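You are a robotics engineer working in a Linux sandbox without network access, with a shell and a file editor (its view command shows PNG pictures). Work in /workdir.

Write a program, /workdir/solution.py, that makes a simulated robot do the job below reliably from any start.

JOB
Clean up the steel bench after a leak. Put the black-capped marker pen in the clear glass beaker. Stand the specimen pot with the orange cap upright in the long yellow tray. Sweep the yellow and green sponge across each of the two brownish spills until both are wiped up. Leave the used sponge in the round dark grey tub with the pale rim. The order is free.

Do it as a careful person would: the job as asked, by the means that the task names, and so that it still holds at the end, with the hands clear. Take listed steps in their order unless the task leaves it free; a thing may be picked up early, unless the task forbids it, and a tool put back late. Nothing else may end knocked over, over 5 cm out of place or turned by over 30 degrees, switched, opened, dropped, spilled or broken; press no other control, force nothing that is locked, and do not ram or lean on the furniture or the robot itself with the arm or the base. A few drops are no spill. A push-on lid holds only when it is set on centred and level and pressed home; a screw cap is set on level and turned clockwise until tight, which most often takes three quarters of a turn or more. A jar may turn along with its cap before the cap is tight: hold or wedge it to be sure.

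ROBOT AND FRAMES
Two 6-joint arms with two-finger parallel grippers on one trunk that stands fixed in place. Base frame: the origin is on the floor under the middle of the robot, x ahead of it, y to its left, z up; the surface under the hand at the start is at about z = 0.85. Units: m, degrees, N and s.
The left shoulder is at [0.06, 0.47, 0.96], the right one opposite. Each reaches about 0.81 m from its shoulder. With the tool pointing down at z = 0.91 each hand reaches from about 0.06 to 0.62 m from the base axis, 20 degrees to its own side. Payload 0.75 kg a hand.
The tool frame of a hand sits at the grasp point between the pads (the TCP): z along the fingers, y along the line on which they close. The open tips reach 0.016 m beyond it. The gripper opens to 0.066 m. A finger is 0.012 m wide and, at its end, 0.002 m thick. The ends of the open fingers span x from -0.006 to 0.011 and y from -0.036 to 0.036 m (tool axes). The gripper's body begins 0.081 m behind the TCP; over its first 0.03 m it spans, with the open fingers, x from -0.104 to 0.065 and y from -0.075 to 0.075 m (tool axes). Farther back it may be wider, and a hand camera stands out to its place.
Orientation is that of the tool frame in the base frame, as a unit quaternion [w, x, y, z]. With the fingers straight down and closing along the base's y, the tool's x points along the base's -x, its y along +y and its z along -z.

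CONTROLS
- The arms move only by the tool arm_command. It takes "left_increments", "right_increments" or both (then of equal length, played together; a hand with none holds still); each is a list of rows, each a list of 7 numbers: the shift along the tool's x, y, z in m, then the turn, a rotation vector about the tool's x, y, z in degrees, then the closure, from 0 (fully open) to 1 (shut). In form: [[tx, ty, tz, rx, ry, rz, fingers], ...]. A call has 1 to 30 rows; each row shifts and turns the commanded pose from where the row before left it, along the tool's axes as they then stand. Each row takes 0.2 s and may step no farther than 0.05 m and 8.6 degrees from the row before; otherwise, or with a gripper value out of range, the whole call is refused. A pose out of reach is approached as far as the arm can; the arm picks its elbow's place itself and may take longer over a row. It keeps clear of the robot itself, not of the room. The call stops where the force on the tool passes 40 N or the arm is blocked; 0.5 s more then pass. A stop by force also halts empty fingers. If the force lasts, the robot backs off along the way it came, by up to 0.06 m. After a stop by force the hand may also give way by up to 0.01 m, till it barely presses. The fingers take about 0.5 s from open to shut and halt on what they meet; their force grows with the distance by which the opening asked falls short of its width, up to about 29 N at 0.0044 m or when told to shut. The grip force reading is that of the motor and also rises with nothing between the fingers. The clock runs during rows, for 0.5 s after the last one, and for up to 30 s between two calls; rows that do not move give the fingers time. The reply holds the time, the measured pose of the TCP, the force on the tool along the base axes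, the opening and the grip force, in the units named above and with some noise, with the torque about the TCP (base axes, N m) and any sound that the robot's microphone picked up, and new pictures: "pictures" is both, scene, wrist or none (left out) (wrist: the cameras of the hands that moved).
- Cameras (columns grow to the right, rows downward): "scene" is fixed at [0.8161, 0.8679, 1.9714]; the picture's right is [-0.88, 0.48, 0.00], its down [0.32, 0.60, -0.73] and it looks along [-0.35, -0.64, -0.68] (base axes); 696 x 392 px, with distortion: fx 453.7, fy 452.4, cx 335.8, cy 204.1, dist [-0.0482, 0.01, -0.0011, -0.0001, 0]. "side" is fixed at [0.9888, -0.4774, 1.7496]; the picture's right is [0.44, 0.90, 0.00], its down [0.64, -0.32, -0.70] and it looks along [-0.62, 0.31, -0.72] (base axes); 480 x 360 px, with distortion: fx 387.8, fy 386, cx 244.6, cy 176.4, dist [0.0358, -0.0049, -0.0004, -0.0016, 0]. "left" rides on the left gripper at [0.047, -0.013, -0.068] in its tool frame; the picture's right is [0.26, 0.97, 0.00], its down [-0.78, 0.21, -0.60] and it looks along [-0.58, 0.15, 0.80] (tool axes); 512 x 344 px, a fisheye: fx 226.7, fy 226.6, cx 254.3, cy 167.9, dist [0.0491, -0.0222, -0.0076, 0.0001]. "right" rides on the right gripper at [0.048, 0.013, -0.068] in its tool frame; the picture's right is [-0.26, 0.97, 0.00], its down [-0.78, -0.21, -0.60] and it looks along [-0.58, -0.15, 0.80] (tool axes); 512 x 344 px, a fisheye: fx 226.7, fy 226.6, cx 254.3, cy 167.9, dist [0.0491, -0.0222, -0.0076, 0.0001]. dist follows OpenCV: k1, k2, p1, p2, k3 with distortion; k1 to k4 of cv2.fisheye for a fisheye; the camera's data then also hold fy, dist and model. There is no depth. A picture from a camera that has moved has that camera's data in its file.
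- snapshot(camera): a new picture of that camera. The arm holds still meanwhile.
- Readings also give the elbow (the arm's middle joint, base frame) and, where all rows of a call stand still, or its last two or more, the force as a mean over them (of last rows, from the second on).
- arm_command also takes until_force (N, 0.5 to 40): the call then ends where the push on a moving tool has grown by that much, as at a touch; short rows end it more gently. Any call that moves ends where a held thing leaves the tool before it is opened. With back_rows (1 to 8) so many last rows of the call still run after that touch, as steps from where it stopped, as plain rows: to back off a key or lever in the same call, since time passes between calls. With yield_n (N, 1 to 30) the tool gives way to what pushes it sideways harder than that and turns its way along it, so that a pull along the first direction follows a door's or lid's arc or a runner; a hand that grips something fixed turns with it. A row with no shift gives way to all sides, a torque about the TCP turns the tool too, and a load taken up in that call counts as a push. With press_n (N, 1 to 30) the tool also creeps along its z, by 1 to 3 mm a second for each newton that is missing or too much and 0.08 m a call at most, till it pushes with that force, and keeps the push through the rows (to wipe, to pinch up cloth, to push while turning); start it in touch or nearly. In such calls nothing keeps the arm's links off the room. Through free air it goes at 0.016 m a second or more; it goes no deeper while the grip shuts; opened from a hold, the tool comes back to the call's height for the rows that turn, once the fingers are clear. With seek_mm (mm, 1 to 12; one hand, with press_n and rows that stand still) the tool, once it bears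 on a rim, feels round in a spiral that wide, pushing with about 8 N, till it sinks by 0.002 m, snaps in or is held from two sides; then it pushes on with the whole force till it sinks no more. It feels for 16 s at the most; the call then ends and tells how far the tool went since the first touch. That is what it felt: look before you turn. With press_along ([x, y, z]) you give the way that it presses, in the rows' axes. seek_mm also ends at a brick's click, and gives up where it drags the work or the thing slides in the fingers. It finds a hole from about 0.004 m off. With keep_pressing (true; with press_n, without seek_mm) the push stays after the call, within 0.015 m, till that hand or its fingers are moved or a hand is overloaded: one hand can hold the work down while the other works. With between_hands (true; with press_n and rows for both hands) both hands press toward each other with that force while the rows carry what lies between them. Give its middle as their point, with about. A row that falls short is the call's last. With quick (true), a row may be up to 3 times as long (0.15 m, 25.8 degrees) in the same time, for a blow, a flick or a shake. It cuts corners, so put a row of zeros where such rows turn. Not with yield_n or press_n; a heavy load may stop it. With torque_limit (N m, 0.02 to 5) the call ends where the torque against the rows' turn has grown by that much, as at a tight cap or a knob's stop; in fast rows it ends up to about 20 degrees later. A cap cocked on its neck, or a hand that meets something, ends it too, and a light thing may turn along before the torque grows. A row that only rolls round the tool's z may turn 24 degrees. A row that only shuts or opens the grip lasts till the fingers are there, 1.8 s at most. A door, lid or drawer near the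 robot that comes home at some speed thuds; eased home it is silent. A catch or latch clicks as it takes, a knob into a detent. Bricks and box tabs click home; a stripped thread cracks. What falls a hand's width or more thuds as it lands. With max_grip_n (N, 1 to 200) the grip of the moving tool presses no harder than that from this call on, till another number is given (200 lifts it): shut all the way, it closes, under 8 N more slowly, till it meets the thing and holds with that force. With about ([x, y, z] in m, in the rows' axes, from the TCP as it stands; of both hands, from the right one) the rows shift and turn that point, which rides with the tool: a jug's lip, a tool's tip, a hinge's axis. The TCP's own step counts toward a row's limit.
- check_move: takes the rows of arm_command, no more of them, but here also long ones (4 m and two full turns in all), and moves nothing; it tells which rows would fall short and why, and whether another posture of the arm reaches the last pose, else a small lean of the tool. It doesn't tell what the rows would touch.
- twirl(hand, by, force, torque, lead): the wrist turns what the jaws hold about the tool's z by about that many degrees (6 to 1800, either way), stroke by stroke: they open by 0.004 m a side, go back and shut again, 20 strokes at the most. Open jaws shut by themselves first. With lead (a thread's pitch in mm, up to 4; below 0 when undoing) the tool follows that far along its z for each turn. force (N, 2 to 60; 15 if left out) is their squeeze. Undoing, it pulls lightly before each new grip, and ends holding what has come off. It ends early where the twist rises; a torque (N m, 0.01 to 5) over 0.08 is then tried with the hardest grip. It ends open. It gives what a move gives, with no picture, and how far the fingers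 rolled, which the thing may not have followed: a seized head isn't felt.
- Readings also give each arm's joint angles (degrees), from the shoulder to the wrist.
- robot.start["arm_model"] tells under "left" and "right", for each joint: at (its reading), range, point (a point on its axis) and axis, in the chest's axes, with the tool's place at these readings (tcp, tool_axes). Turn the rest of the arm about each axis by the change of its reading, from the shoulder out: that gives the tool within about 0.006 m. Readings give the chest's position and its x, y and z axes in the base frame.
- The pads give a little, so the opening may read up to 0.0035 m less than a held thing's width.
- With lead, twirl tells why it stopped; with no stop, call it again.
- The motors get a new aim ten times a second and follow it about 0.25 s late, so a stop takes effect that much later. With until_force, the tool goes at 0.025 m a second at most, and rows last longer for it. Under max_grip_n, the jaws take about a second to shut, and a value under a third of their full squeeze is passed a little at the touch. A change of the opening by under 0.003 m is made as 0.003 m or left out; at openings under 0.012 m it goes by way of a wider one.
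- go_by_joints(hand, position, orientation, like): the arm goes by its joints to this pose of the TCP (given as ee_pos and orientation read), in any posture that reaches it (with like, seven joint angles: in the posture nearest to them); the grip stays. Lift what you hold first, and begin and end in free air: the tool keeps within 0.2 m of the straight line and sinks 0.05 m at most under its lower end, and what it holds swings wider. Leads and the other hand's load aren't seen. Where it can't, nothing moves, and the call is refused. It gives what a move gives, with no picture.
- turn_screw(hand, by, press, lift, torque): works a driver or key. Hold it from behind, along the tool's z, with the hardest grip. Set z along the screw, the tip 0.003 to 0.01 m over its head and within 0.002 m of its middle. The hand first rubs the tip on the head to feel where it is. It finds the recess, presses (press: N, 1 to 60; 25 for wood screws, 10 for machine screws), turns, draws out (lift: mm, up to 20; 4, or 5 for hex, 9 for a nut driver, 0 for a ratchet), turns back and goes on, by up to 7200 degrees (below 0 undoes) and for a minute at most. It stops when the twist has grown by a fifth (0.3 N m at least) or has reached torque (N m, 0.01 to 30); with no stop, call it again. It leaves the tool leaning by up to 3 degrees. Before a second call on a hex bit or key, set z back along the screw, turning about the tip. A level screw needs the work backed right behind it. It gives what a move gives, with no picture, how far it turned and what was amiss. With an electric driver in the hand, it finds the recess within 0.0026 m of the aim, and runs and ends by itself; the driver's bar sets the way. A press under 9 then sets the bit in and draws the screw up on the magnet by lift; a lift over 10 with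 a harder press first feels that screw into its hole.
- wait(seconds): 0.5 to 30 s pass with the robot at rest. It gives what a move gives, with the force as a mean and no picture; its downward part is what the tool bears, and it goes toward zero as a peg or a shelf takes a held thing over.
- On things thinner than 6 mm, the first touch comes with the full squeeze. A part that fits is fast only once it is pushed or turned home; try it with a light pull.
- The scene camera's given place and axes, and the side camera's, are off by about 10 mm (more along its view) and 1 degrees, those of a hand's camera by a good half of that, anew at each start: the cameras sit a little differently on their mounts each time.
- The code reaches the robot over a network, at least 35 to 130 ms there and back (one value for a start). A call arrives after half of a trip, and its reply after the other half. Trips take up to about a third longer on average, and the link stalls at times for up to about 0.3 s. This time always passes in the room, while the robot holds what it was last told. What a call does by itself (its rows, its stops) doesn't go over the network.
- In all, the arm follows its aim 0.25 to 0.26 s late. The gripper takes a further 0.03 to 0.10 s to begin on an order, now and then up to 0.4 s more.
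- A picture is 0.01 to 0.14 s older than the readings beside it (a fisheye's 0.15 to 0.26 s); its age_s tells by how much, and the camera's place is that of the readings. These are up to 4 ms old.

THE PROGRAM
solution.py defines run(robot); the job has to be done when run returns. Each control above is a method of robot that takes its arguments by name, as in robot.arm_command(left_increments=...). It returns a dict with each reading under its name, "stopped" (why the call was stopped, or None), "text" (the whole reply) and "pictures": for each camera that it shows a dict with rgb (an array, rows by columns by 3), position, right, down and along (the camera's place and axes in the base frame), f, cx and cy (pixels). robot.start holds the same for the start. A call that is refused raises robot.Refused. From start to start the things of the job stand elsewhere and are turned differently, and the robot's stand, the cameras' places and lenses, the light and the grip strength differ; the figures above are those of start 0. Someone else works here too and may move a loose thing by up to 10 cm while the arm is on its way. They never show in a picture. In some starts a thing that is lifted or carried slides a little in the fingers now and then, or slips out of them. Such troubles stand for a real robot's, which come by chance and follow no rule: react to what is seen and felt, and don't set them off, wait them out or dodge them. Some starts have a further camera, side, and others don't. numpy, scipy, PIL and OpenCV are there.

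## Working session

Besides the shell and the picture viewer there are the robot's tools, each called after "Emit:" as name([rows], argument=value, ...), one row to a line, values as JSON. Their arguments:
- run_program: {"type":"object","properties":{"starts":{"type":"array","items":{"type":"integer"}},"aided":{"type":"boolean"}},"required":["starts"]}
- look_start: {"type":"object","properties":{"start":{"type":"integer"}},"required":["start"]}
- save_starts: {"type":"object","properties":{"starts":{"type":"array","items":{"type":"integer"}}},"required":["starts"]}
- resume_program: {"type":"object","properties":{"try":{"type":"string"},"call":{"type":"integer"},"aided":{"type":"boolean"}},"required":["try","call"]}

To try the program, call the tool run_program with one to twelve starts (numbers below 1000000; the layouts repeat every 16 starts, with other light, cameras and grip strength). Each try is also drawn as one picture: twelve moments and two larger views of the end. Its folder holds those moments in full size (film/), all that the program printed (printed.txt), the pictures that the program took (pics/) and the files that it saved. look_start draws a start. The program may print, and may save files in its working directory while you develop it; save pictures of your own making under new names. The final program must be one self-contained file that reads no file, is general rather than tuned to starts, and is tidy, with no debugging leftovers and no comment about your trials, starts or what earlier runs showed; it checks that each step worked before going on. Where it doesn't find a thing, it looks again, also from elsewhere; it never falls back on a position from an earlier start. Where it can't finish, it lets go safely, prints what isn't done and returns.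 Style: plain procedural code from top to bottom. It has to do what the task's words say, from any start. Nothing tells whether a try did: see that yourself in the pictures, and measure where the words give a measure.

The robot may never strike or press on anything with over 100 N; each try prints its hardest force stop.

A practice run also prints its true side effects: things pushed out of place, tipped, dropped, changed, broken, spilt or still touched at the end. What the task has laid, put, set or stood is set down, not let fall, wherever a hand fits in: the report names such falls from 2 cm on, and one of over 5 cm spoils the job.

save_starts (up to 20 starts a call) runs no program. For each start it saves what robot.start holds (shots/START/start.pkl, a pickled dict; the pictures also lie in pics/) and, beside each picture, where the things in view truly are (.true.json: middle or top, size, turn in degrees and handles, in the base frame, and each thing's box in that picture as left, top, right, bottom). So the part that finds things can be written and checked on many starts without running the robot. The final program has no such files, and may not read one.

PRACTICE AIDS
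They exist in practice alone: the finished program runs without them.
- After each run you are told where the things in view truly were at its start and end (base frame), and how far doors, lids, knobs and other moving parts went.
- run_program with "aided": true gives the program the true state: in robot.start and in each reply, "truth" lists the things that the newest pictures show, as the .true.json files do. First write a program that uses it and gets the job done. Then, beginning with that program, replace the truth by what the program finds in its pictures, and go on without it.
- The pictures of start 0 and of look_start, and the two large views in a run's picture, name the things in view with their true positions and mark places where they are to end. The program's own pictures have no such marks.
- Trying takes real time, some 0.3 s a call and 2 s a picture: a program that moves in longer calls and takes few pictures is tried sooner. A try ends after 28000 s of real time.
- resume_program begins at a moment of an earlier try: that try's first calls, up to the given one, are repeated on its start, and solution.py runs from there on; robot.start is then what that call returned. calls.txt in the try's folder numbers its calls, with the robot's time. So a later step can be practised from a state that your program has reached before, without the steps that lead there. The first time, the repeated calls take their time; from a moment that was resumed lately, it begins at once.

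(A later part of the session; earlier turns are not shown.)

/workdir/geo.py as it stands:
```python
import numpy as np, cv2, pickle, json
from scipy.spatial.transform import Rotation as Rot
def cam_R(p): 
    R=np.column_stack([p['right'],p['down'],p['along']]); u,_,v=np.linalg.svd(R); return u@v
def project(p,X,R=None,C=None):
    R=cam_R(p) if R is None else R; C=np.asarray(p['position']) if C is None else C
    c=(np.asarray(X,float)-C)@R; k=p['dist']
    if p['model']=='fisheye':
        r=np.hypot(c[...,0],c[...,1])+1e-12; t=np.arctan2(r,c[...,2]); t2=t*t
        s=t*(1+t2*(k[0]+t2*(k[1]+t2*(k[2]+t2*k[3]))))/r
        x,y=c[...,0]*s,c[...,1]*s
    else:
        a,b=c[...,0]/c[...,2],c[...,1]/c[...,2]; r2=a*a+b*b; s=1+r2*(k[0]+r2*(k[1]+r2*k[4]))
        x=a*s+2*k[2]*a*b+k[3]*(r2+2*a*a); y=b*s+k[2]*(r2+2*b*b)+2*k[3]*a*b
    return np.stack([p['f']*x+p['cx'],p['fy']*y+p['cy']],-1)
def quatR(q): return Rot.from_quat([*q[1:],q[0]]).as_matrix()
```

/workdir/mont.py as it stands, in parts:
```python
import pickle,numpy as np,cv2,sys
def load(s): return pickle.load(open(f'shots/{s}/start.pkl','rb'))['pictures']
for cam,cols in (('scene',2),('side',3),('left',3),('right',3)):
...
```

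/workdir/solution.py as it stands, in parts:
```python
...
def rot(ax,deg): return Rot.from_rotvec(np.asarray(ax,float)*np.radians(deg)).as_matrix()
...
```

Emit:
run_program(starts=[0], aided=true)

```text
start 0: the program ran to its end; ended at 50 s after 24 calls; force stops 0; side effects: sponge was laid on the spill, not wiped over it; picture: runs/002_start0/film.png
truly, at the start (base frame, m): marker pen middle [0.412, 0.147, 0.859], turned 177.0 degrees; lab beaker middle [0.447, 0.298, 0.897], turned 23.0 degrees; specimen pot middle [0.305, -0.13, 0.884], turned 90.0 degrees; drip tray top [0.296, 0.364, 0.854], turned -81.0 degrees; sponge middle [0.322, 0.069, 0.866]; waste tub middle [0.393, -0.514, 0.92], turned -9.0 degrees; pot cap middle [0.305, -0.13, 0.915], turned 90.0 degrees; tube cap middle [0.567, 0.152, 0.948], turned -99.0 degrees; tube cap middle [0.567, 0.188, 0.948], turned -110.0 degrees; tube cap middle [0.603, 0.116, 0.948], turned -66.0 degrees; yellow drip tray middle [0.296, 0.366, 0.871], turned -81.0 degrees; sample tube middle [0.567, 0.152, 0.903], turned -99.0 degrees; tube cap middle [0.603, 0.188, 0.948], turned -77.0 degrees; sample tube middle [0.567, 0.188, 0.903], turned -110.0 degrees; tube cap middle [0.603, 0.224, 0.948], turned -88.0 degrees; sample tube middle [0.603, 0.116, 0.903], turned -66.0 degrees
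truly, at the end (base frame, m): marker pen middle [0.412, 0.147, 0.859], turned 177.0 degrees; lab beaker middle [0.447, 0.298, 0.897], turned 23.0 degrees; specimen pot middle [0.305, -0.13, 0.884], turned 90.0 degrees; drip tray top [0.296, 0.364, 0.854], turned -81.0 degrees; sponge middle [0.322, 0.069, 0.866]; waste tub middle [0.393, -0.514, 0.92], turned -9.0 degrees; pot cap middle [0.305, -0.13, 0.915], turned 90.0 degrees; petri dish lid middle [0.59, -0.15, 0.861], turned -90.0 degrees; blood agar dish middle [0.59, -0.15, 0.857], turned -90.0 degrees; petri dish lid middle [0.585, -0.035, 0.861], turned -65.0 degrees; chocolate agar dish middle [0.585, -0.035, 0.857], turned -65.0 degrees; yellow drip tray middle [0.296, 0.366, 0.871], turned -81.0 degrees; turntable disc middle [0.59, -0.29, 0.877], turned to 0.0 degrees (shut 0.0, open 360.0); plate turntable middle [0.59, -0.29, 0.86], turned -90.0 degrees; tube cap middle [0.603, 0.116, 0.948], turned -66.0 degrees; tube cap middle [0.567, 0.152, 0.948], turned -99.0 degrees
truly, parts that move: incubator switch turns from 0 (shut) to 90 (open) degrees: 0 at the start, 0 to 0 on the way, 0 at the end; turntable disc turns from 0 (shut) to 360 (open) degrees: 0 at the start, 0 to 0 on the way, 0 at the end
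.6, 0.0, 75.3, 0.2, 85.5, -9.6] [8.0, 10.8, -0.8] None
{'stopped': None, 'text': 'every row is in reach', 'every row is in reach': '', 'truth': [{'name': 'marker pen', 'centre': [0.412, 0.147, 0.859], 'size': [0.135, 0.02, 0.018], 'yaw': 177.0, 'tilt': 0, 'foot_top_z': [0.85, 0.868]}, {'name': 'lab beaker', 'centre': [0.447, 0.298, 0.897], 'size': [0.075, 0.071, 0.095], 'yaw': 23.0, 'tilt': 0, 'foot_top_z': [0.85, 0.945]}, {'name': 'specimen pot', 'centre': [0.305, -0.13, 0.884], 'size': [0.036, 0.034, 0.068], 'yaw': 90.0, 'tilt': 0, 'foot_top_z': [0.85, 0.918]}, {'name': 'drip tray', 'top': [0.296, 0.364, 0.854], 'size': [0.234, 0.05], 'yaw': -81.0}, {'name': 'sponge', 'centre': [0.322, 0.069, 0.866], 'corners': [[0.29, 0.112, 0.853], [0.294, 0.023, 0.853], [0.354, 0.026, 0.853], [0.35, 0.115, 0.879]], 'top_z': 0.882}, {'name': 'waste tub', 'centre': [0.393, -0.514, 0.92], 'size': [0.216, 0.211, 0.14], 'yaw': -9.0, 'tilt': 0, 'foot_top_z': [0.85, 0.99]}, {'name': 'pot cap', 'centre': [0.305, -0.13, 0.915], 'size': [0.042, 0.042, 0.013], 'yaw': 90.0, 'tilt': 0, 'foot_top_z': [0.908, 0.921]}, {'name': 'petri dish lid', 'centre': [0.59, -0.15, 0.861], 'size': [0.094, 0.094, 0.009], 'yaw': -90.0, 'tilt': 0, 'foot_top_z': [0.857, 0.866]}, {'name': 'blood agar dish', 'centre': [0.59, -0.15, 0.857], 'size': [0.087, 0.087, 0.014], 'yaw': -90.0, 'tilt': 0, 'foot_top_z': [0.85, 0.864]}, {'name': 'petri dish lid', 'centre': [0.585, -0.035, 0.861], 'size': [0.094, 0.094, 0.009], 'yaw': -65.0, 'tilt': 0, 'foot_top_z': [0.857, 0.866]}, {'name': 'chocolate agar dish', 'centre': [0.585, -0.035, 0.857], 'size': [0.087, 0.087, 0.014], 'yaw': -65.0, 'tilt': 0, 'foot_top_z': [0.85, 0.864]}, {'name': 'yellow drip tray', 'centre': [0.296, 0.366, 0.871], 'size': [0.243, 0.056, 0.042], 'yaw':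 -81.0, 'tilt': 0, 'foot_top_z': [0.85, 0.892]}, {'name': 'turntable disc', 'centre': [0.59, -0.29, 0.877], 'handles': [[0.536, -0.29, 0.877]], 'moves': 'turns', 'axis': [0.0, 0.0, 1.0], 'pivot': [0.59, -0.29, 0.877], 'now': 0.0, 'shut_open': [0.0, 360.0]}, {'name': 'plate turntable', 'centre': [0.59, -0.29, 0.86], 'size': [0.112, 0.112, 0.02], 'yaw': -90.0, 'tilt': 0, 'foot_top_z': [0.85, 0.87]}, {'name': 'tube cap', 'centre': [0.603, 0.116, 0.948], 'size': [0.018, 0.018, 0.014], 'yaw': -66.0, 'tilt': 0, 'foot_top_z': [0.941, 0.955]}, {'name': 'tube cap', 'centre': [0.567, 0.152, 0.948], 'size': [0.018, 0.018, 0.014], 'yaw': -99.0, 'tilt': 0, 'foot_top_z': [0.941, 0.955]}], 'pictures': {}}
```

```bash
cd /workdir; ls . runs runs/002_start0 runs/002_start0/*/ | head -90; cut -c1-260 runs/002_start0/printed.txt; cat runs/002_start0/calls.txt | cut -c1-150 | head -5
```

```text
.:
dump.py
geo.py
kin.py
mont.py
pics
runs
shots
solution.py
start0
v

runs:
002_start0

runs/002_start0:
calls.txt
film
film.png
log.pkl
pics
printed.txt
solution.py

runs/002_start0/film/:
00_0s.png
01_5s.png
02_12s.png
03_12s.png
04_19s.png
05_25s.png
06_33s.png
07_38s.png
08_45s.png
09_45s.png
10_50s.png
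11_50s.png

runs/002_start0/pics/:
000_left.json
000_left.png
000_right.json
000_right.png
000_scene.json
000_scene.png
000_side.json
000_side.png
002_left.json
002_left.png
006_left.json
006_left.png
007_left.json
007_left.png
009_left.json
009_left.png
010_left.json
010_left.png
011_left.json
011_left.png
013_left.json
013_left.png
014_left.json
014_left.png
016_left.json
016_left.png
017_left.json
017_left.png
018_left.json
018_left.png
019_left.json
019_left.png
021_left.json
021_left.png
022_left.json
022_left.png
024_right.json
024_right.png
025_right.json
025_right.png
026_right.json
026_right.png
028_right.json
028_right.png
029_right.json
029_right.png
030_right.json
030_right.png
030_scene.json
030_scene.png
right t 3.6 cmd [ 0.3  -0.47  1.16] err [ 0.0023 -0.0025 -0.0035] [ 0.6  0.8 -0.1] [-1.1, -18.8, 0.0, 90.7, 0.7, 108.9, -0.8] [11.6, 1.8, 11.0] None
time_s: 3.6
left_ee_pos: [0.2682, 0.1105, 1.176]
left_orientation: [-0.004, 0.001, 1.0, 0.005]
left_contact_force: [2.5, -3.5, 2.8]
left_mean force: [2.0, -3.31, 3.11]
left_torque: [-0.11, 0.08, -0.06]
left_gripper_width: 0.066
left_grasp_force: 0.1
left_joint angles: [59.9, 20.9, 0.0, 37.7, 0.1, 122.3, 59.8]
left_elbow: [0.1418, 0.33, 1.2189]
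right_ee_pos: [0.3023, -0.4725, 1.1565]
right_orientation: [-0.007, 0.001, 1.0, 0.005]
right_contact_force: [11.6, 1.8, 11.0]
right_mean force: [11.32, 0.52, 9.94]
right_torque: [-0.1, 0.32, -0.06]
right_gripper_width: 0.066
right_grasp_force: 0.1
right_joint angles: [-1.1, -18.8, 0.0, 90.7, 0.7, 108.9, -0.8]
right_elbow: [0.02, -0.469, 1.2632]
right joints allow a turn about the tool's z of: [170.0, -170.0]
chest position: [-0.0001, -0.0001, 0.96]
chest axes: [[1.0, 0.0, 0.0], [0.0, 1.0, 0.0], [0.0, 0.0, 1.0]]
left t 5.2 cmd [0.3  0.15 1.12] err [ 0.002  -0.003  -0.0066] [1.  0.8 0.2] [53.1, 11.2, 0.0, 65.2, 0.1, 105.0, 53.4] [11.8, -16.6, 11.3] None
time_s: 5.2
left_ee_pos: [0.302, 0.147, 1.1134]
left_orientation: [-0.007, -0.002, 1.0, 0.009]
left_contact_force: [11.8, -16.6, 11.3]
left_mean force: [11.21, -16.36, 10.67]
left_torque: [0.4, 0.21, 0.04]
left_gripper_width: 0.066
left_grasp_force: 0.2
left_joint angles: [53.1, 11.2, 0.0, 65.2, 0.1, 105.0, 53.4]
left_elbow: [0.13, 0.3769, 1.243]
right_ee_pos: [0.302, -0.473, 1.1563]
right_orientation: [-0.006, 0.002, 1.0, 0.009]
right_contact_force: [10.0, 0.3, 8.8]
right_mean force: [10.49, 1.13, 8.78]
right_torque: [-0.09, 0.13, -0.05]
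right_gripper_width: 0.066
right_grasp_force: 0.0
right_joint angles: [-1.4, -18.9, 0.0, 90.9, 1.0, 108.8, -1.0]
right_elbow: [0.019, -0.469, 1.2631]
left joints allow a turn about the tool's z of: [220.0, -120.0]
chest position: [-0.0001, -0.0001, 0.96]
chest axes: [[1.0, 0.0, 0.0], [0.0, 1.0, 0.0], [0.0, 0.0, 1.0]]
dict_keys(['stopped', 'text', 'time_s', 'left_ee_pos', 'left_orientation', 'left_contact_force', 'left_mean force', 'left_torque', 'left_gripper_width', 'left_grasp_force', 'left_joint angles', 'left_elbow', 'right_ee_pos', 'right_orientation', 'right_contact_
[{'name': 'marker pen', 'centre': [0.412, 0.147, 0.859], 'size': [0.135, 0.02, 0.018], 'yaw': 177.0, 'tilt': 0, 'foot_top_z': [0.85, 0.868]}, {'name': 'lab beaker', 'centre': [0.447, 0.298, 0.897], 'size': [0.075, 0.071, 0.095], 'yaw': 23.0, 'tilt': 0, 'foot_t
left t 6.4 cmd [0.3  0.15 1.12] err [ 0.002  -0.0029 -0.0066] [1.  0.8 0.3] [53.1, 11.2, 0.0, 65.2, 0.1, 105.0, 53.4] [10.9, -15.5, 10.2] None
left t 7.6 cmd [0.3  0.15 1.12] err [ 0.002  -0.0028 -0.0066] [1.  0.8 0.3] [53.1, 11.1, 0.0, 65.3, 0.1, 104.9, 53.4] [10.2, -14.4, 9.0] None
left t 9.6 cmd [0.3  0.3  1.12] err [ 0.0021 -0.0004 -0.003 ] [0.2 0.9 0.2] [34.9, -10.6, 0.0, 90.8, 0.4, 100.6, 35.2] [10.9, -9.3, 9.0] None
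left t 11.7 cmd [0.3  0.45 1.12] err [ 0.0027  0.0009 -0.0025] [-0.6  0.5  0.2] [4.0, -20.6, 0.0, 99.9, 0.7, 101.2, 4.3] [8.8, -1.7, 4.3] None
left t 13.7 cmd [0.4  0.35 1.1 ] err [-0.0024  0.003  -0.0006] [-0.6  0.6  0.1] [18.7, 0.4, 0.0, 82.1, 0.8, 98.0, 18.8] [-14.0, 5.6, -9.3] None
left t 15.9 cmd [0.4  0.2  1.05] err [-0.0028  0.0037  0.0017] [-0.5  0.6  0.4] [38.0, 14.0, 0.0, 73.1, 0.8, 93.0, -1.7] [-12.8, 10.9, -5.8] None
left t 19.1 cmd [0.4  0.2  1.05] err [-0.0016  0.0019  0.0018] [-0.3  0.2 -0.1] [38.2, 14.4, 0.0, 72.6, 0.5, 93.0, 78.1] [-14.1, 11.5, -8.0] None
left t 21.7 cmd [0.42 0.2  1.05] err [-0.0024  0.0015  0.0011] [-0.6  0.2 -0.5] [36.7, 17.5, 0.0, 68.1, 0.6, 94.1, 136.1] [-15.3, 11.2, -9.5] None
left t 25.3 cmd [0.3 0.2 1. ] err [ 0.001  -0.0001 -0.0039] [0.5 1.1 0.3] [48.0, 2.5, 0.0, 99.3, 0.5, 79.4, 48.2] [11.9, -12.1, 3.5] None
left t 27.1 cmd [0.3  0.1  0.96] err [-0.0017  0.0026  0.0029] [ 0.   0.3 -0.1] [56.9, 17.3, 0.0, 85.4, 0.4, 77.5, 56.7] [-8.7, 13.8, -3.6] None
left t 28.5 cmd [0.3  0.1  0.96] err [-0.0011  0.0011  0.0028] [-0.2  0.1 -0.1] [56.9, 17.4, 0.0, 85.3, 0.3, 77.2, 56.7] [-6.7, 9.3, -1.4] None
left t 29.9 cmd [0.3  0.1  0.96] err [-0.001   0.0009  0.0028] [-0.2  0.1 -0.1] [56.9, 17.4, 0.0, 85.3, 0.3, 77.2, 56.7] [-1.9, 2.5, 2.2] None
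left t 32.7 cmd [0.3 0.  1. ] err [ 0.0015  0.0004 -0.0103] [1.3 0.6 0.4] [63.5, 16.1, 0.0, 86.7, -2.6, 48.7, 5.1] [7.3, -10.9, -0.8] None
left t 35.9 cmd [0.3  0.3  1.12] err [ 0.0005  0.0003 -0.0066] [ 0.3  1.1 -0.2] [34.9, -10.9, 0.0, 91.8, 0.3, 100.2, 34.6] [0.6, -0.7, -8.6] None
left t 38.1 cmd [0.3  0.47 1.16] err [ 0.0021  0.0022 -0.0053] [-0.8  1.1  0. ] [-1.1, -18.6, 0.0, 91.0, 0.8, 108.9, -0.9] [0.0, -1.1, -10.0] None
right t 40.1 cmd [ 0.35 -0.35  1.15] err [-0.0031 -0.0046  0.0004] [0.8 0.3 0. ] [21.4, -7.2, 0.0, 80.7, 0.9, 106.5, 21.6] [-11.7, -5.6, -10.2] None
right t 42.5 cmd [ 0.3  -0.15  1.12] err [-0.0003 -0.0038  0.0017] [ 0.5  0.  -0.1] [52.7, 8.7, 0.0, 67.0, 0.3, 103.9, 52.9] [-9.5, -13.7, -11.8] None
right t 44.5 cmd [ 0.3  -0.05  1.05] err [ 0.0002 -0.003   0.0026] [ 0.1  0.1 -0.1] [60.0, 26.0, 0.0, 54.7, 0.2, 99.3, 60.1] [-10.7, -19.6, -8.3] None
right t 46.3 cmd [ 0.35 -0.12  1.  ] err [-0.0002  0.001  -0.011 ] [-1.   1.  -0.1] [50.4, 20.7, 0.0, 75.3, 0.2, 85.5, 50.4] [13.2, 17.1, 3.4] None
right t 48.9 cmd [ 0.35 -0.12  1.  ] err [ 0.      0.0006 -0.0105] [-1.   1.  -0.1] [50.3, 20.6, 0.0, 75.3, 0.2, 85.5, -9.6] [8.1, 12.1, 0.0] None
right t 50.1 cmd [ 0.35 -0.12  1.  ] err [ 0.      0.0005 -0.0103] [-1.   1.  -0.1] [50.3, 20.6, 0.0, 75.3, 0.2, 85.5, -9.6] [8.0, 10.8, -0.8] None
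{'stopped': None, 'text': 'every row is in reach', 'every row is in reach': '', 'truth': [{'name': 'marker pen', 'centre': [0.412, 0.147, 0.859], 'size': [0.135, 0.02, 0.018], 'yaw': 177.0, 'tilt': 0, 'foot_top_z': [0.85, 0.868]}, {'name': 'lab beaker', 'centr
1 3.6 s arm_command
2 5.2 s arm_command
3 6.4 s arm_command
4 7.6 s arm_command
5 9.6 s arm_command
```

View /workdir/runs/002_start0/film.png

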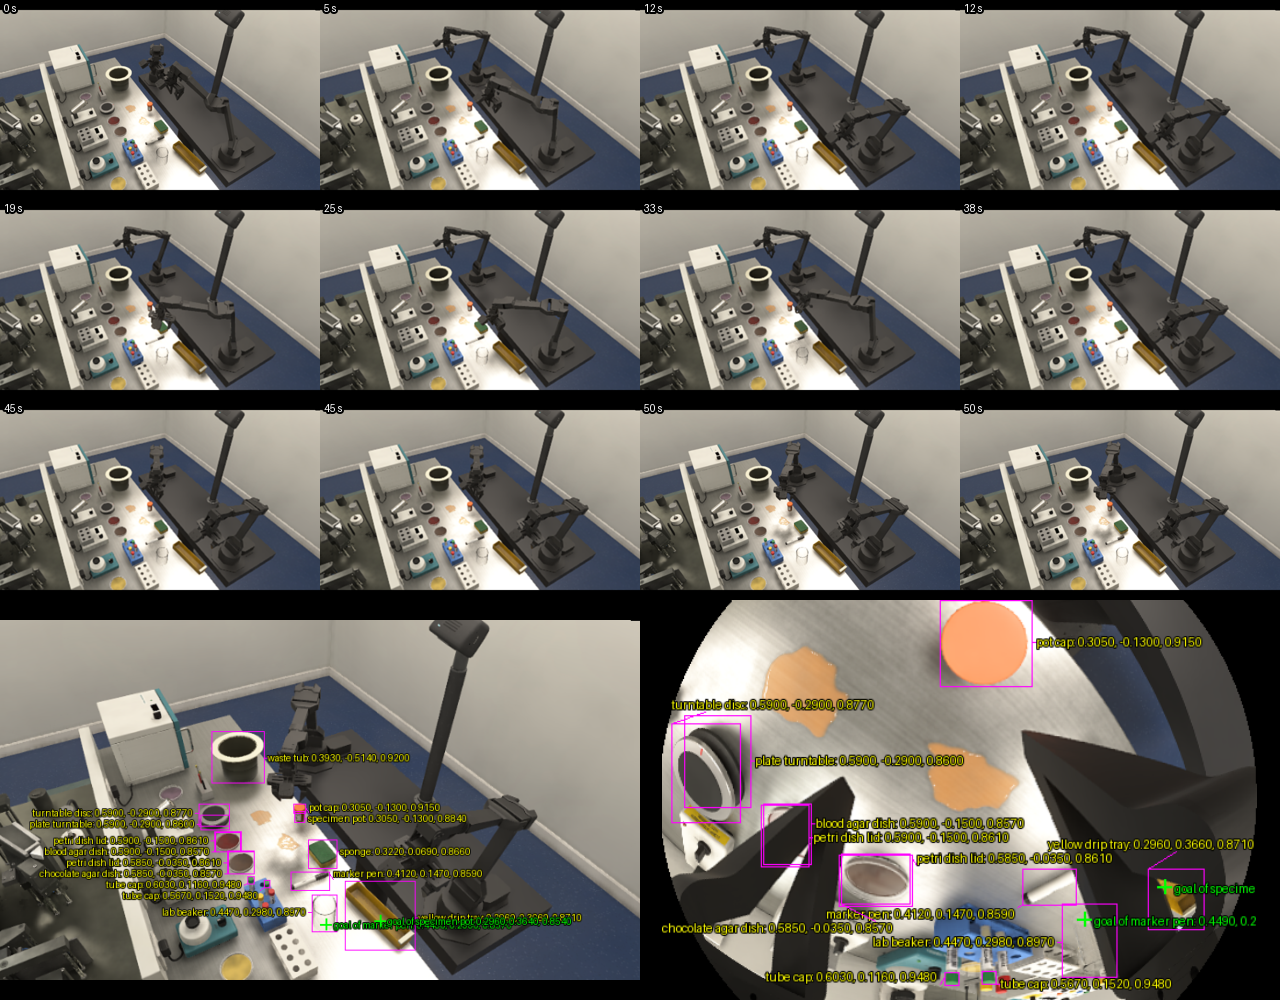

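```bash
cd /workdir; cat > mt.py <<'E'
import sys,cv2,numpy as np,os
def montage(ims,out,cols=3,scale=1):
    H=max(i.shape[0] for i in ims);W=max(i.shape[1] for i in ims)
    ims=[cv2.copyMakeBorder(i,0,H-i.shape[0],0,W-i.shape[1],0) for i in ims]
    ims+=[np.zeros_like(ims[0])]*((-len(ims))%cols)
    m=np.vstack([np.hstack(ims[i:i+cols]) for i in range(0,len(ims),cols)])
    if scale!=1: m=cv2.resize(m,None,fx=scale,fy=scale,interpolation=cv2.INTER_AREA if scale<1 else cv2.INTER_CUBIC)
    cv2.imwrite(out,m)
if __name__=='__main__':
    ims=[]
    for f in sys.argv[4:]:
        im=cv2.imread(f); cv2.putText(im,os.path.basename(f)[:-4],(3,14),0,0.5,(0,0,255),2); ims.append(im)
    montage(ims,sys.argv[1],int(sys.argv[2]),float(sys.argv[3]))
E
cd runs/002_start0/pics; python3 ../../../mt.py /workdir/v/a.png 3 1 002_left.png 006_left.png 009_left.png 010_left.png 011_left.png 014_left.png 016_left.png 017_left.png 018_left.png 019_left.png 025_right.png 028_right.png
```

```text
(no output)
```

View /workdir/v/a.png

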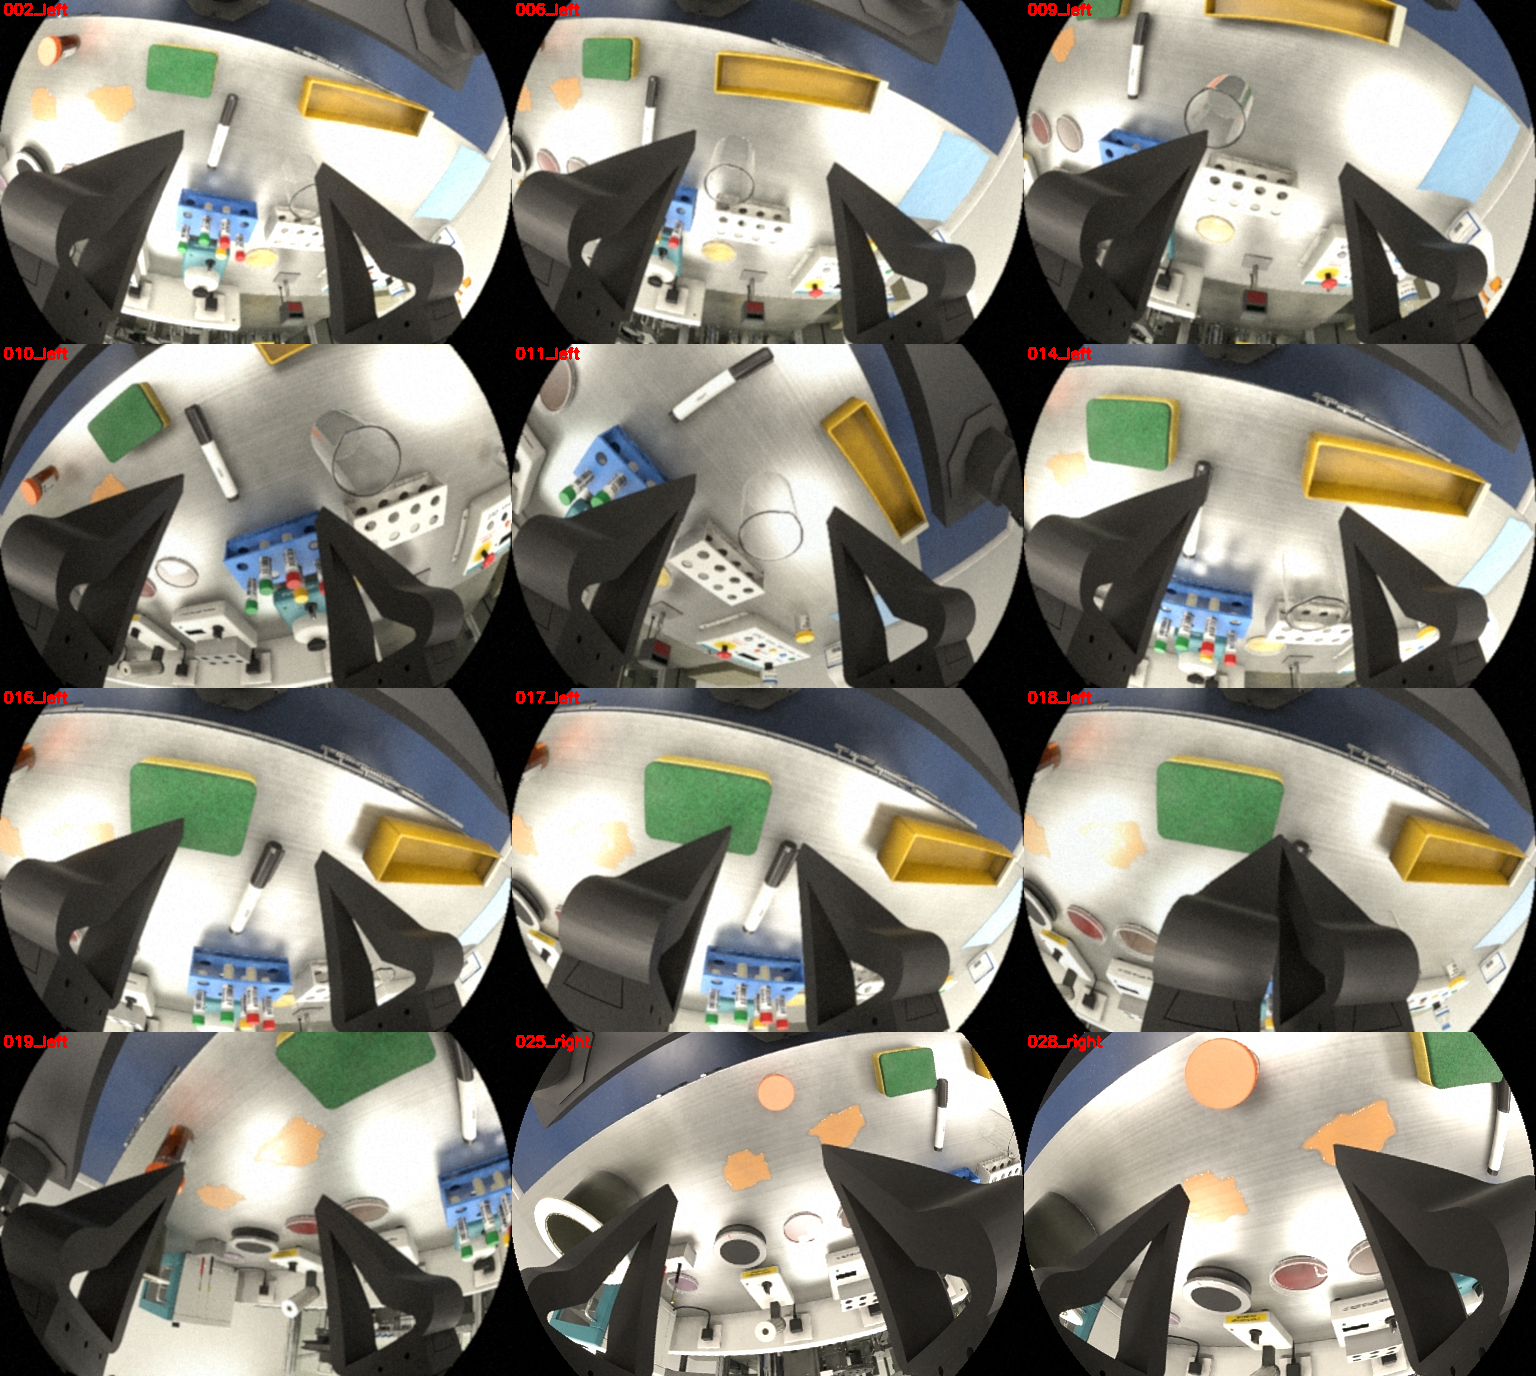

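```bash
cd /workdir; cat > truepose.py <<'E'
from geo import *; from kin import *
from scipy.optimize import least_squares
A=np.linspace(0,2*np.pi,48,endpoint=False); CIRC=np.c_[np.cos(A),np.sin(A),0*A]
def shape(t):
    n=t['name']
    if 'size' not in t or 'centre' not in t or t.get('tilt',0)>3: return None
    c=np.array(t['centre']); s=t['size']; z0,z1=t['foot_top_z']
    def cyl(r,z0,z1): return np.vstack([CIRC*r+[c[0],c[1],z0],CIRC*r+[c[0],c[1],z1]])
    if n in('tube cap','pot cap','petri dish lid','plate turntable'): return cyl(s[0]/2,z0,z1)
    if n=='lab beaker': return cyl(0.036,z0,z1)
    if n=='waste tub': return np.vstack([cyl(0.106,z1-0.004,z1),cyl(0.06,z0,z1)])
    Rz=rot(UP,t['yaw'])
    if n=='marker pen': return np.vstack([(CIRC[:,[2,0,1]]*0.008+[x,0,0])@Rz.T+c for x in(-.0675,.0675)])
    if n=='yellow drip tray':
        u=np.linspace(-1,1,12)
        return np.array([[a*s[0]/2,b*s[1]/2,z*s[2]/2] for a in u for b in(-1,1) for z in(-1,1)])@Rz.T+c
def true_cam(p,T,verbose=False):
    S=[(shape(t),t['box']) for t in T if 'box' in t and shape(t) is not None]
    R=cam_R(p);C=np.array(p['position']);H,W=p['rgb'].shape[:2]
    def f(x):
        o=[]
        for X,b in S:
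            u=project(p,X,Rot.from_rotvec(x[:3]).as_matrix()@R,C+x[3:])
            d=np.r_[u.min(0),u.max(0)]-np.array(b)-[-.5,-.5,.5,.5]
            d[[b[0]<=0,b[1]<=0,b[2]>=W-1,b[3]>=H-1]]=0
            o+=list(d)
        return np.r_[o,x[3:]/0.02]
    x=np.zeros(6)
    for sc in(6,2,0.7): x=least_squares(f,x,loss='cauchy',f_scale=sc,x_scale=0.01).x
    r=f(x)[:-3]
    return Rot.from_rotvec(x[:3]).as_matrix()@R,C+x[3:],x,(np.abs(r)<1.2).sum()-(r==0).sum(),len(r)
E
python3 - <<'E'
from truepose import *
L=pickle.load(open('runs/002_start0/log.pkl','rb'))
print([ (t['name'],t.get('box'),t.get('boxes')) for t in L[2]['truth']][:3], L[2]['pictures']['left'].keys())
prev={}
for r in L[1:]:
    h,p,R,g=r['cmd']; qc=ik(h,p,R)[0]; q=np.array(r[h+'_joint angles'])
    print(h,'move',np.delete(qc-prev.get(h,qc),2).round(0),'err',np.delete(q-qc,2).round(1)); prev[h]=qc
E
```

```text
[('marker pen', None, None), ('lab beaker', None, None), ('specimen pot', None, None)] dict_keys(['position', 'right', 'down', 'along', 'f', 'cx', 'cy', 'fy', 'dist', 'model', 'age_s', 'rgb'])
right move [0. 0. 0. 0. 0. 0.] err [-1.1  0.8 -0.   0.7  0.  -0.8]
left move [0. 0. 0. 0. 0. 0.] err [-0.   1.6 -0.9  0.1  0.7  0.3]
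left move [0. 0. 0. 0. 0. 0.] err [-0.   1.6 -0.9  0.1  0.7  0.3]
left move [0. 0. 0. 0. 0. 0.] err [-0.   1.5 -0.8  0.1  0.6  0.3]
left move [-18. -21.  25.   0.  -4. -18.] err [-0.4  0.9 -0.4  0.4  0.3 -0.1]
left move [-31. -10.   9.   0.   1. -31.] err [-0.8  0.8 -0.2  0.7 -0.  -0.5]
left move [ 15.  22. -18.   0.  -4.  15.] err [-0.7 -0.2  0.5  0.8  0.3 -0.6]
left move [ 19.  14.  -9.   0.  -5. -21.] err [-0.5 -0.8  0.7  0.8  0.1 -0.2]
left move [ 0.  0.  0.  0.  0. 80.] err [-0.3 -0.4  0.2  0.5  0.1 -0.4]
left move [-2.  3. -5.  0.  2. 58.] err [-0.2 -0.8  0.9  0.6 -0.4 -0.8]
left move [ 11. -17.  33.   0. -16. -89.] err [-0.4  1.1 -0.6  0.5  0.7 -0.2]
left move [  9.  16. -15.   0.  -2.   9.] err [-0.1 -0.5  0.2  0.4  0.5 -0.3]
left move [0. 0. 0. 0. 0. 0.] err [-0.1 -0.4  0.1  0.3  0.2 -0.3]
left move [0. 0. 0. 0. 0. 0.] err [-0.1 -0.4  0.1  0.3  0.2 -0.3]
left move [  7.  -3.   2.  -2. -29. -52.] err [-0.1  1.3 -0.4 -0.2  0.5  0.3]
left move [-28. -26.   4.   2.  52.  31.] err [-0.4  0.6  0.6  0.3 -0.1 -0.7]
left move [-35.  -8.  -0.   0.   9. -35.] err [-1.1  1.   0.3  0.8  0.  -0.9]
right move [ 22.  13. -11.   0.  -2.  22.] err [-1.1 -0.8  0.7  0.9  0.1 -0.9]
right move [ 31.  16. -14.   0.  -2.  31.] err [-0.4 -0.9  0.9  0.3 -0.4 -0.2]
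right move [  7.  17. -12.   0.  -5.   7.] err [-0.3 -0.5  0.4  0.2  0.1 -0.2]
right move [-10.  -7.  21.   0. -14. -10.] err [ 0.   1.5 -0.   0.2  0.   0. ]
right move [  0.   0.   0.   0.   0. -60.] err [-0.1  1.4 -0.   0.2  0.   0. ]
right move [0. 0. 0. 0. 0. 0.] err [-0.1  1.4 -0.   0.2  0.   0. ]
```

```bash
cd /workdir; python3 - <<'E'
import cv2,numpy as np
from mt import montage
ims=[]
for f in('016_left','017_left','018_left','028_right'):
    im=cv2.imread(f'runs/002_start0/pics/{f}.png')[100:]
    im=(255*(im/255.)**0.55).astype(np.uint8)
    im=cv2.resize(im,None,fx=2,fy=2,interpolation=cv2.INTER_CUBIC)
    for x in range(0,512,50): cv2.putText(im,str(x),(2*x,10),0,0.35,(0,0,255),1); cv2.line(im,(2*x,0),(2*x,5),(0,0,255))
    for y in range(100,344,50): cv2.putText(im,str(y),(8,2*(y-100)+4),0,0.35,(0,0,255),1); cv2.line(im,(0,2*(y-100)),(5,2*(y-100)),(0,0,255))
    ims.append(im)
montage(ims,'v/a.png',2)
import pickle
L=pickle.load(open('runs/002_start0/log.pkl','rb'))
print([(r['left_gripper_width'],r['left_grasp_force']) for r in L])
ims=[]
for s,c,b in((5,'scene',(40,20,200,220)),(10,'scene',(290,20,450,180)),(16,'scene',(270,0,430,160)),(13,'scene',(0,30,130,200)),(7,'scene',(470,90,660,280)),(14,'scene',(370,90,510,240))):
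    im=cv2.imread(f'shots/{s}/pics/000_{c}.png')[b[1]:b[3],b[0]:b[2]]
    ims.append(cv2.resize((255*(im/255.)**0.5).astype(np.uint8),None,fx=2.5,fy=2.5,interpolation=cv2.INTER_CUBIC))
montage(ims,'v/b.png',3)
E
```

```text
[(0.066, 0.0), (0.066, 0.1), (0.066, 0.2), (0.066, 0.1), (0.066, 0.0), (0.066, 0.0), (0.066, 0.1), (0.066, 0.1), (0.066, 0.1), (0.066, 0.0), (0.066, 0.1), (0.066, 0.1), (0.066, 0.0), (0.033, 0.0), (0.0, 22.8), (0.066, 0.0), (0.066, 0.0), (0.066, 0.0), (0.066, 0.0), (0.066, 0.2), (0.066, 0.0), (0.066, 0.1), (0.066, 0.1), (0.066, 0.0)]
```

View /workdir/v/a.png

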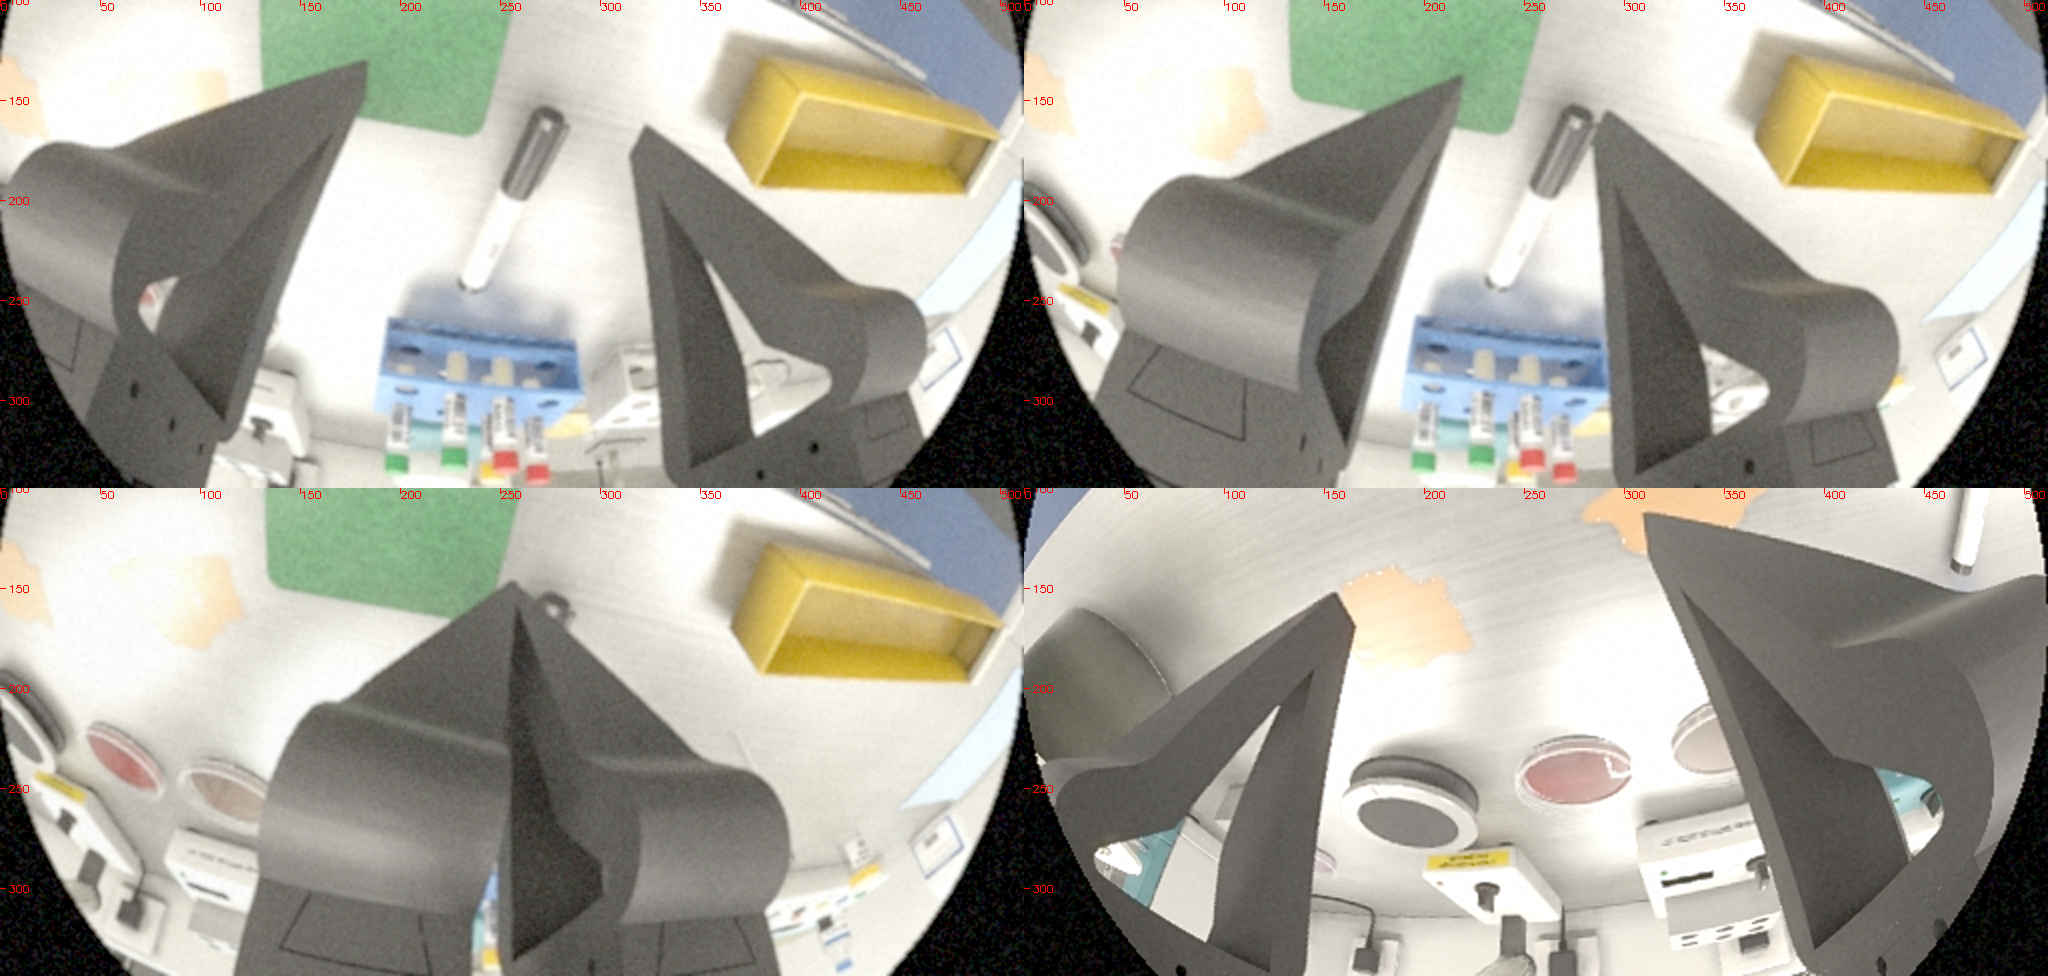

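View /workdir/v/b.png

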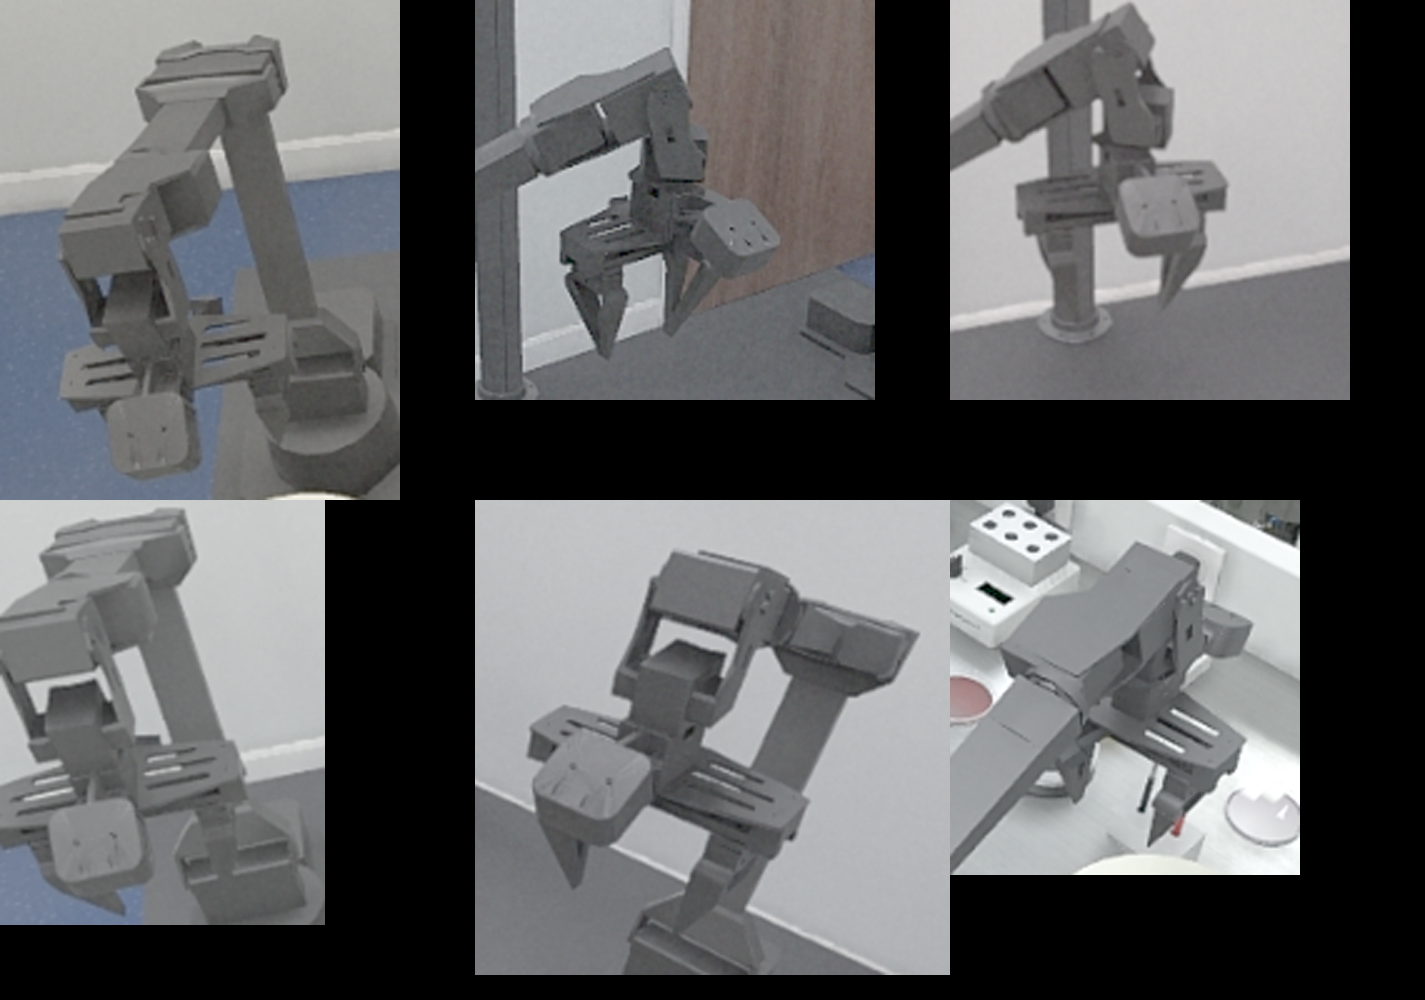

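```bash
cd /workdir; cat > fing.py <<'E'
from geo import *; from kin import *
from scipy.optimize import least_squares
from scipy import ndimage as ndi
from mt import montage
def toolcam(r,h):
    p=dict(r['pictures'][h]); Rt=quatR(r[h+'_orientation']); 
    p['R']=Rt.T@cam_R(p); p['C']=Rt.T@(p['position']-r[h+'_ee_pos']); p['w']=r[h+'_gripper_width']
    g=p['rgb'].astype(np.float32).mean(2); p['g']=ndi.gaussian_filter(np.minimum(g,150),0.7)
    return p
D=[]
for s in range(20):
    st=pickle.load(open(f'shots/{s}/start.pkl','rb'))
    for h in('left','right'): D.append(((s,h),toolcam(st,h)))
L=pickle.load(open('runs/002_start0/log.pkl','rb'))
for r in L[1:]:
    for h in('left','right'):
        if h in r['pictures'] and r[h+'_gripper_width']>0.01: D.append(((0,h),toolcam(r,h)))
keys=sorted({k for k,_ in D})
def outline(sh,w):
    xa,xb,zt,x0,d0,x1,dt=sh
    P=[];T=[]
    for s in(-1,1):
        V=np.array([[x0,d0,-0.02],[xa,dt,zt],[xa,0,zt],[xb,0,zt],[x1,0,-0.05]]); V[:,1]=s*(V[:,1]+w/2)
        for i,n in((0,14),(2,6),(3,20)):
            t=np.linspace(.15,.85,n) if i==2 else np.linspace(.05,1,n) if i==3 else np.linspace(0,.93,n)
            P.append(V[i]+t[:,None]*(V[i+1]-V[i])); T.append(np.tile(-s*(V[i+1]-V[i]),(n,1)))
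    return np.vstack(P),np.vstack(T)
def pr(p,x,X): return project(p,X,Rot.from_rotvec(x[3:]).as_matrix()@p['R'],p['C']+x[:3])
def meas(p,x,sh,reach):
    X,T=outline(sh,p['w']); u=pr(p,x,X); t=pr(p,x,X+T*1e-3)-u; n=np.c_[t[:,1],-t[:,0]]; n/=np.linalg.norm(n,axis=1)[:,None]
    k=np.arange(-reach,reach+.1,.25); S=u[:,None]+n[:,None]*k[None,:,None]
    sm=lambda S:ndi.map_coordinates(p['g'],[S[...,1],S[...,0]],order=1,mode='nearest')
    d=sm(S+n[:,None])-sm(S-n[:,None]); d=d*(sm(S-3*n[:,None])<95)
    j=d.argmax(1); return u+n*k[j][:,None],n,(d.max(1)>20)*1.
sh=np.array([0.007,-0.003,0.016,0.016,0.015,-0.02,0.002]); cams={k:np.zeros(6) for k in keys}
sig=np.r_[[0.004]*3,[0.008]*3]
for it,reach in enumerate((30,20,12,8,5,3,3)):
    M=[meas(p,cams[k],sh,reach) for k,p in D]
    def f(z):
        o=[]
        for (k,p),(e,n,w) in zip(D,M):
            i=keys.index(k); o.append(((pr(p,z[7+6*i:13+6*i],outline(z[:7],p['w'])[0])-e)*n).sum(1)*w*0.5)
        return np.r_[np.concatenate(o),(z[7:].reshape(-1,6)/sig).ravel()*0.3,(z[6]-0.002)/0.0002]
    from scipy.sparse import lil_matrix
    z=np.r_[sh,np.concatenate([cams[k] for k in keys])]; sp=lil_matrix((len(f(z)),len(z))); sp[:,:7]=1
    for j,(k,p) in enumerate(D): i=keys.index(k); sp[80*j:80*j+80,7+6*i:13+6*i]=1
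    for i in range(6*len(keys)): sp[80*len(D)+i,7+i]=1
    r=least_squares(f,z,jac_sparsity=sp,loss='soft_l1',f_scale=0.5,x_scale=0.003,max_nfev=25); z=r.x
    sh=z[:7]; cams={k:z[7+6*i:13+6*i] for i,k in enumerate(keys)}
    print(reach,sh.round(4),np.median(np.abs(r.fun[:80*len(D)]))*2)
C=np.array([cams[k] for k in keys]); print(C.mean(0).round(4),C.std(0).round(4),np.abs(C).max(0).round(4)); print(cams[(0,'left')],cams[(0,'right')])
ims=[]
for k,p in [D[i] for i in(0,1,4,7,8,12)]:
    im=cv2.resize(p['rgb'][80:,60:460,::-1],None,fx=1.5,fy=1.5)
    for u in pr(p,cams[k],outline(sh,p['w'])[0]): cv2.circle(im,tuple(((u-[60,80]+.5)*1.5-.5).round().astype(int)),1,(0,0,255),-1)
    ims.append(im)
montage(ims,'v/a.png',3)
pickle.dump((sh,cams),open('fing.pkl','wb'))
E
time python3 fing.py
```

```text
30 [ 0.0078 -0.0017  0.0173  0.0181  0.0092 -0.0142  0.0018] 0.44315773023294786
20 [ 0.0075 -0.0019  0.0158  0.0172  0.0097 -0.0136  0.002 ] 0.32083721873010035
12 [ 0.0075 -0.002   0.0161  0.0172  0.01   -0.0136  0.002 ] 0.28053778286454584
8 [ 0.0074 -0.002   0.0158  0.0172  0.0097 -0.0135  0.002 ] 0.26353420404796835
5 [ 0.0074 -0.0021  0.0159  0.0172  0.0098 -0.0135  0.002 ] 0.2560333373166719
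3 [ 0.0074 -0.0021  0.0159  0.0171  0.0099 -0.0135  0.002 ] 0.25077994577366747
3 [ 0.0074 -0.0021  0.016   0.0172  0.0099 -0.0135  0.002 ] 0.2518360845283971
[ 0.0002  0.0002 -0.0004 -0.0031  0.0004 -0.    ] [0.004  0.0045 0.0068 0.0304 0.013  0.0145] [0.0095 0.0078 0.02   0.0601 0.0364 0.0281]
[ 0.00872718  0.00317177 -0.00514192  0.03456269  0.03217436  0.01609189] [-0.00209021  0.00222662  0.00244011 -0.06013987 -0.00373084 -0.02074799]
real	0m23.301s
user	0m21.665s
sys	0m0.350s
```

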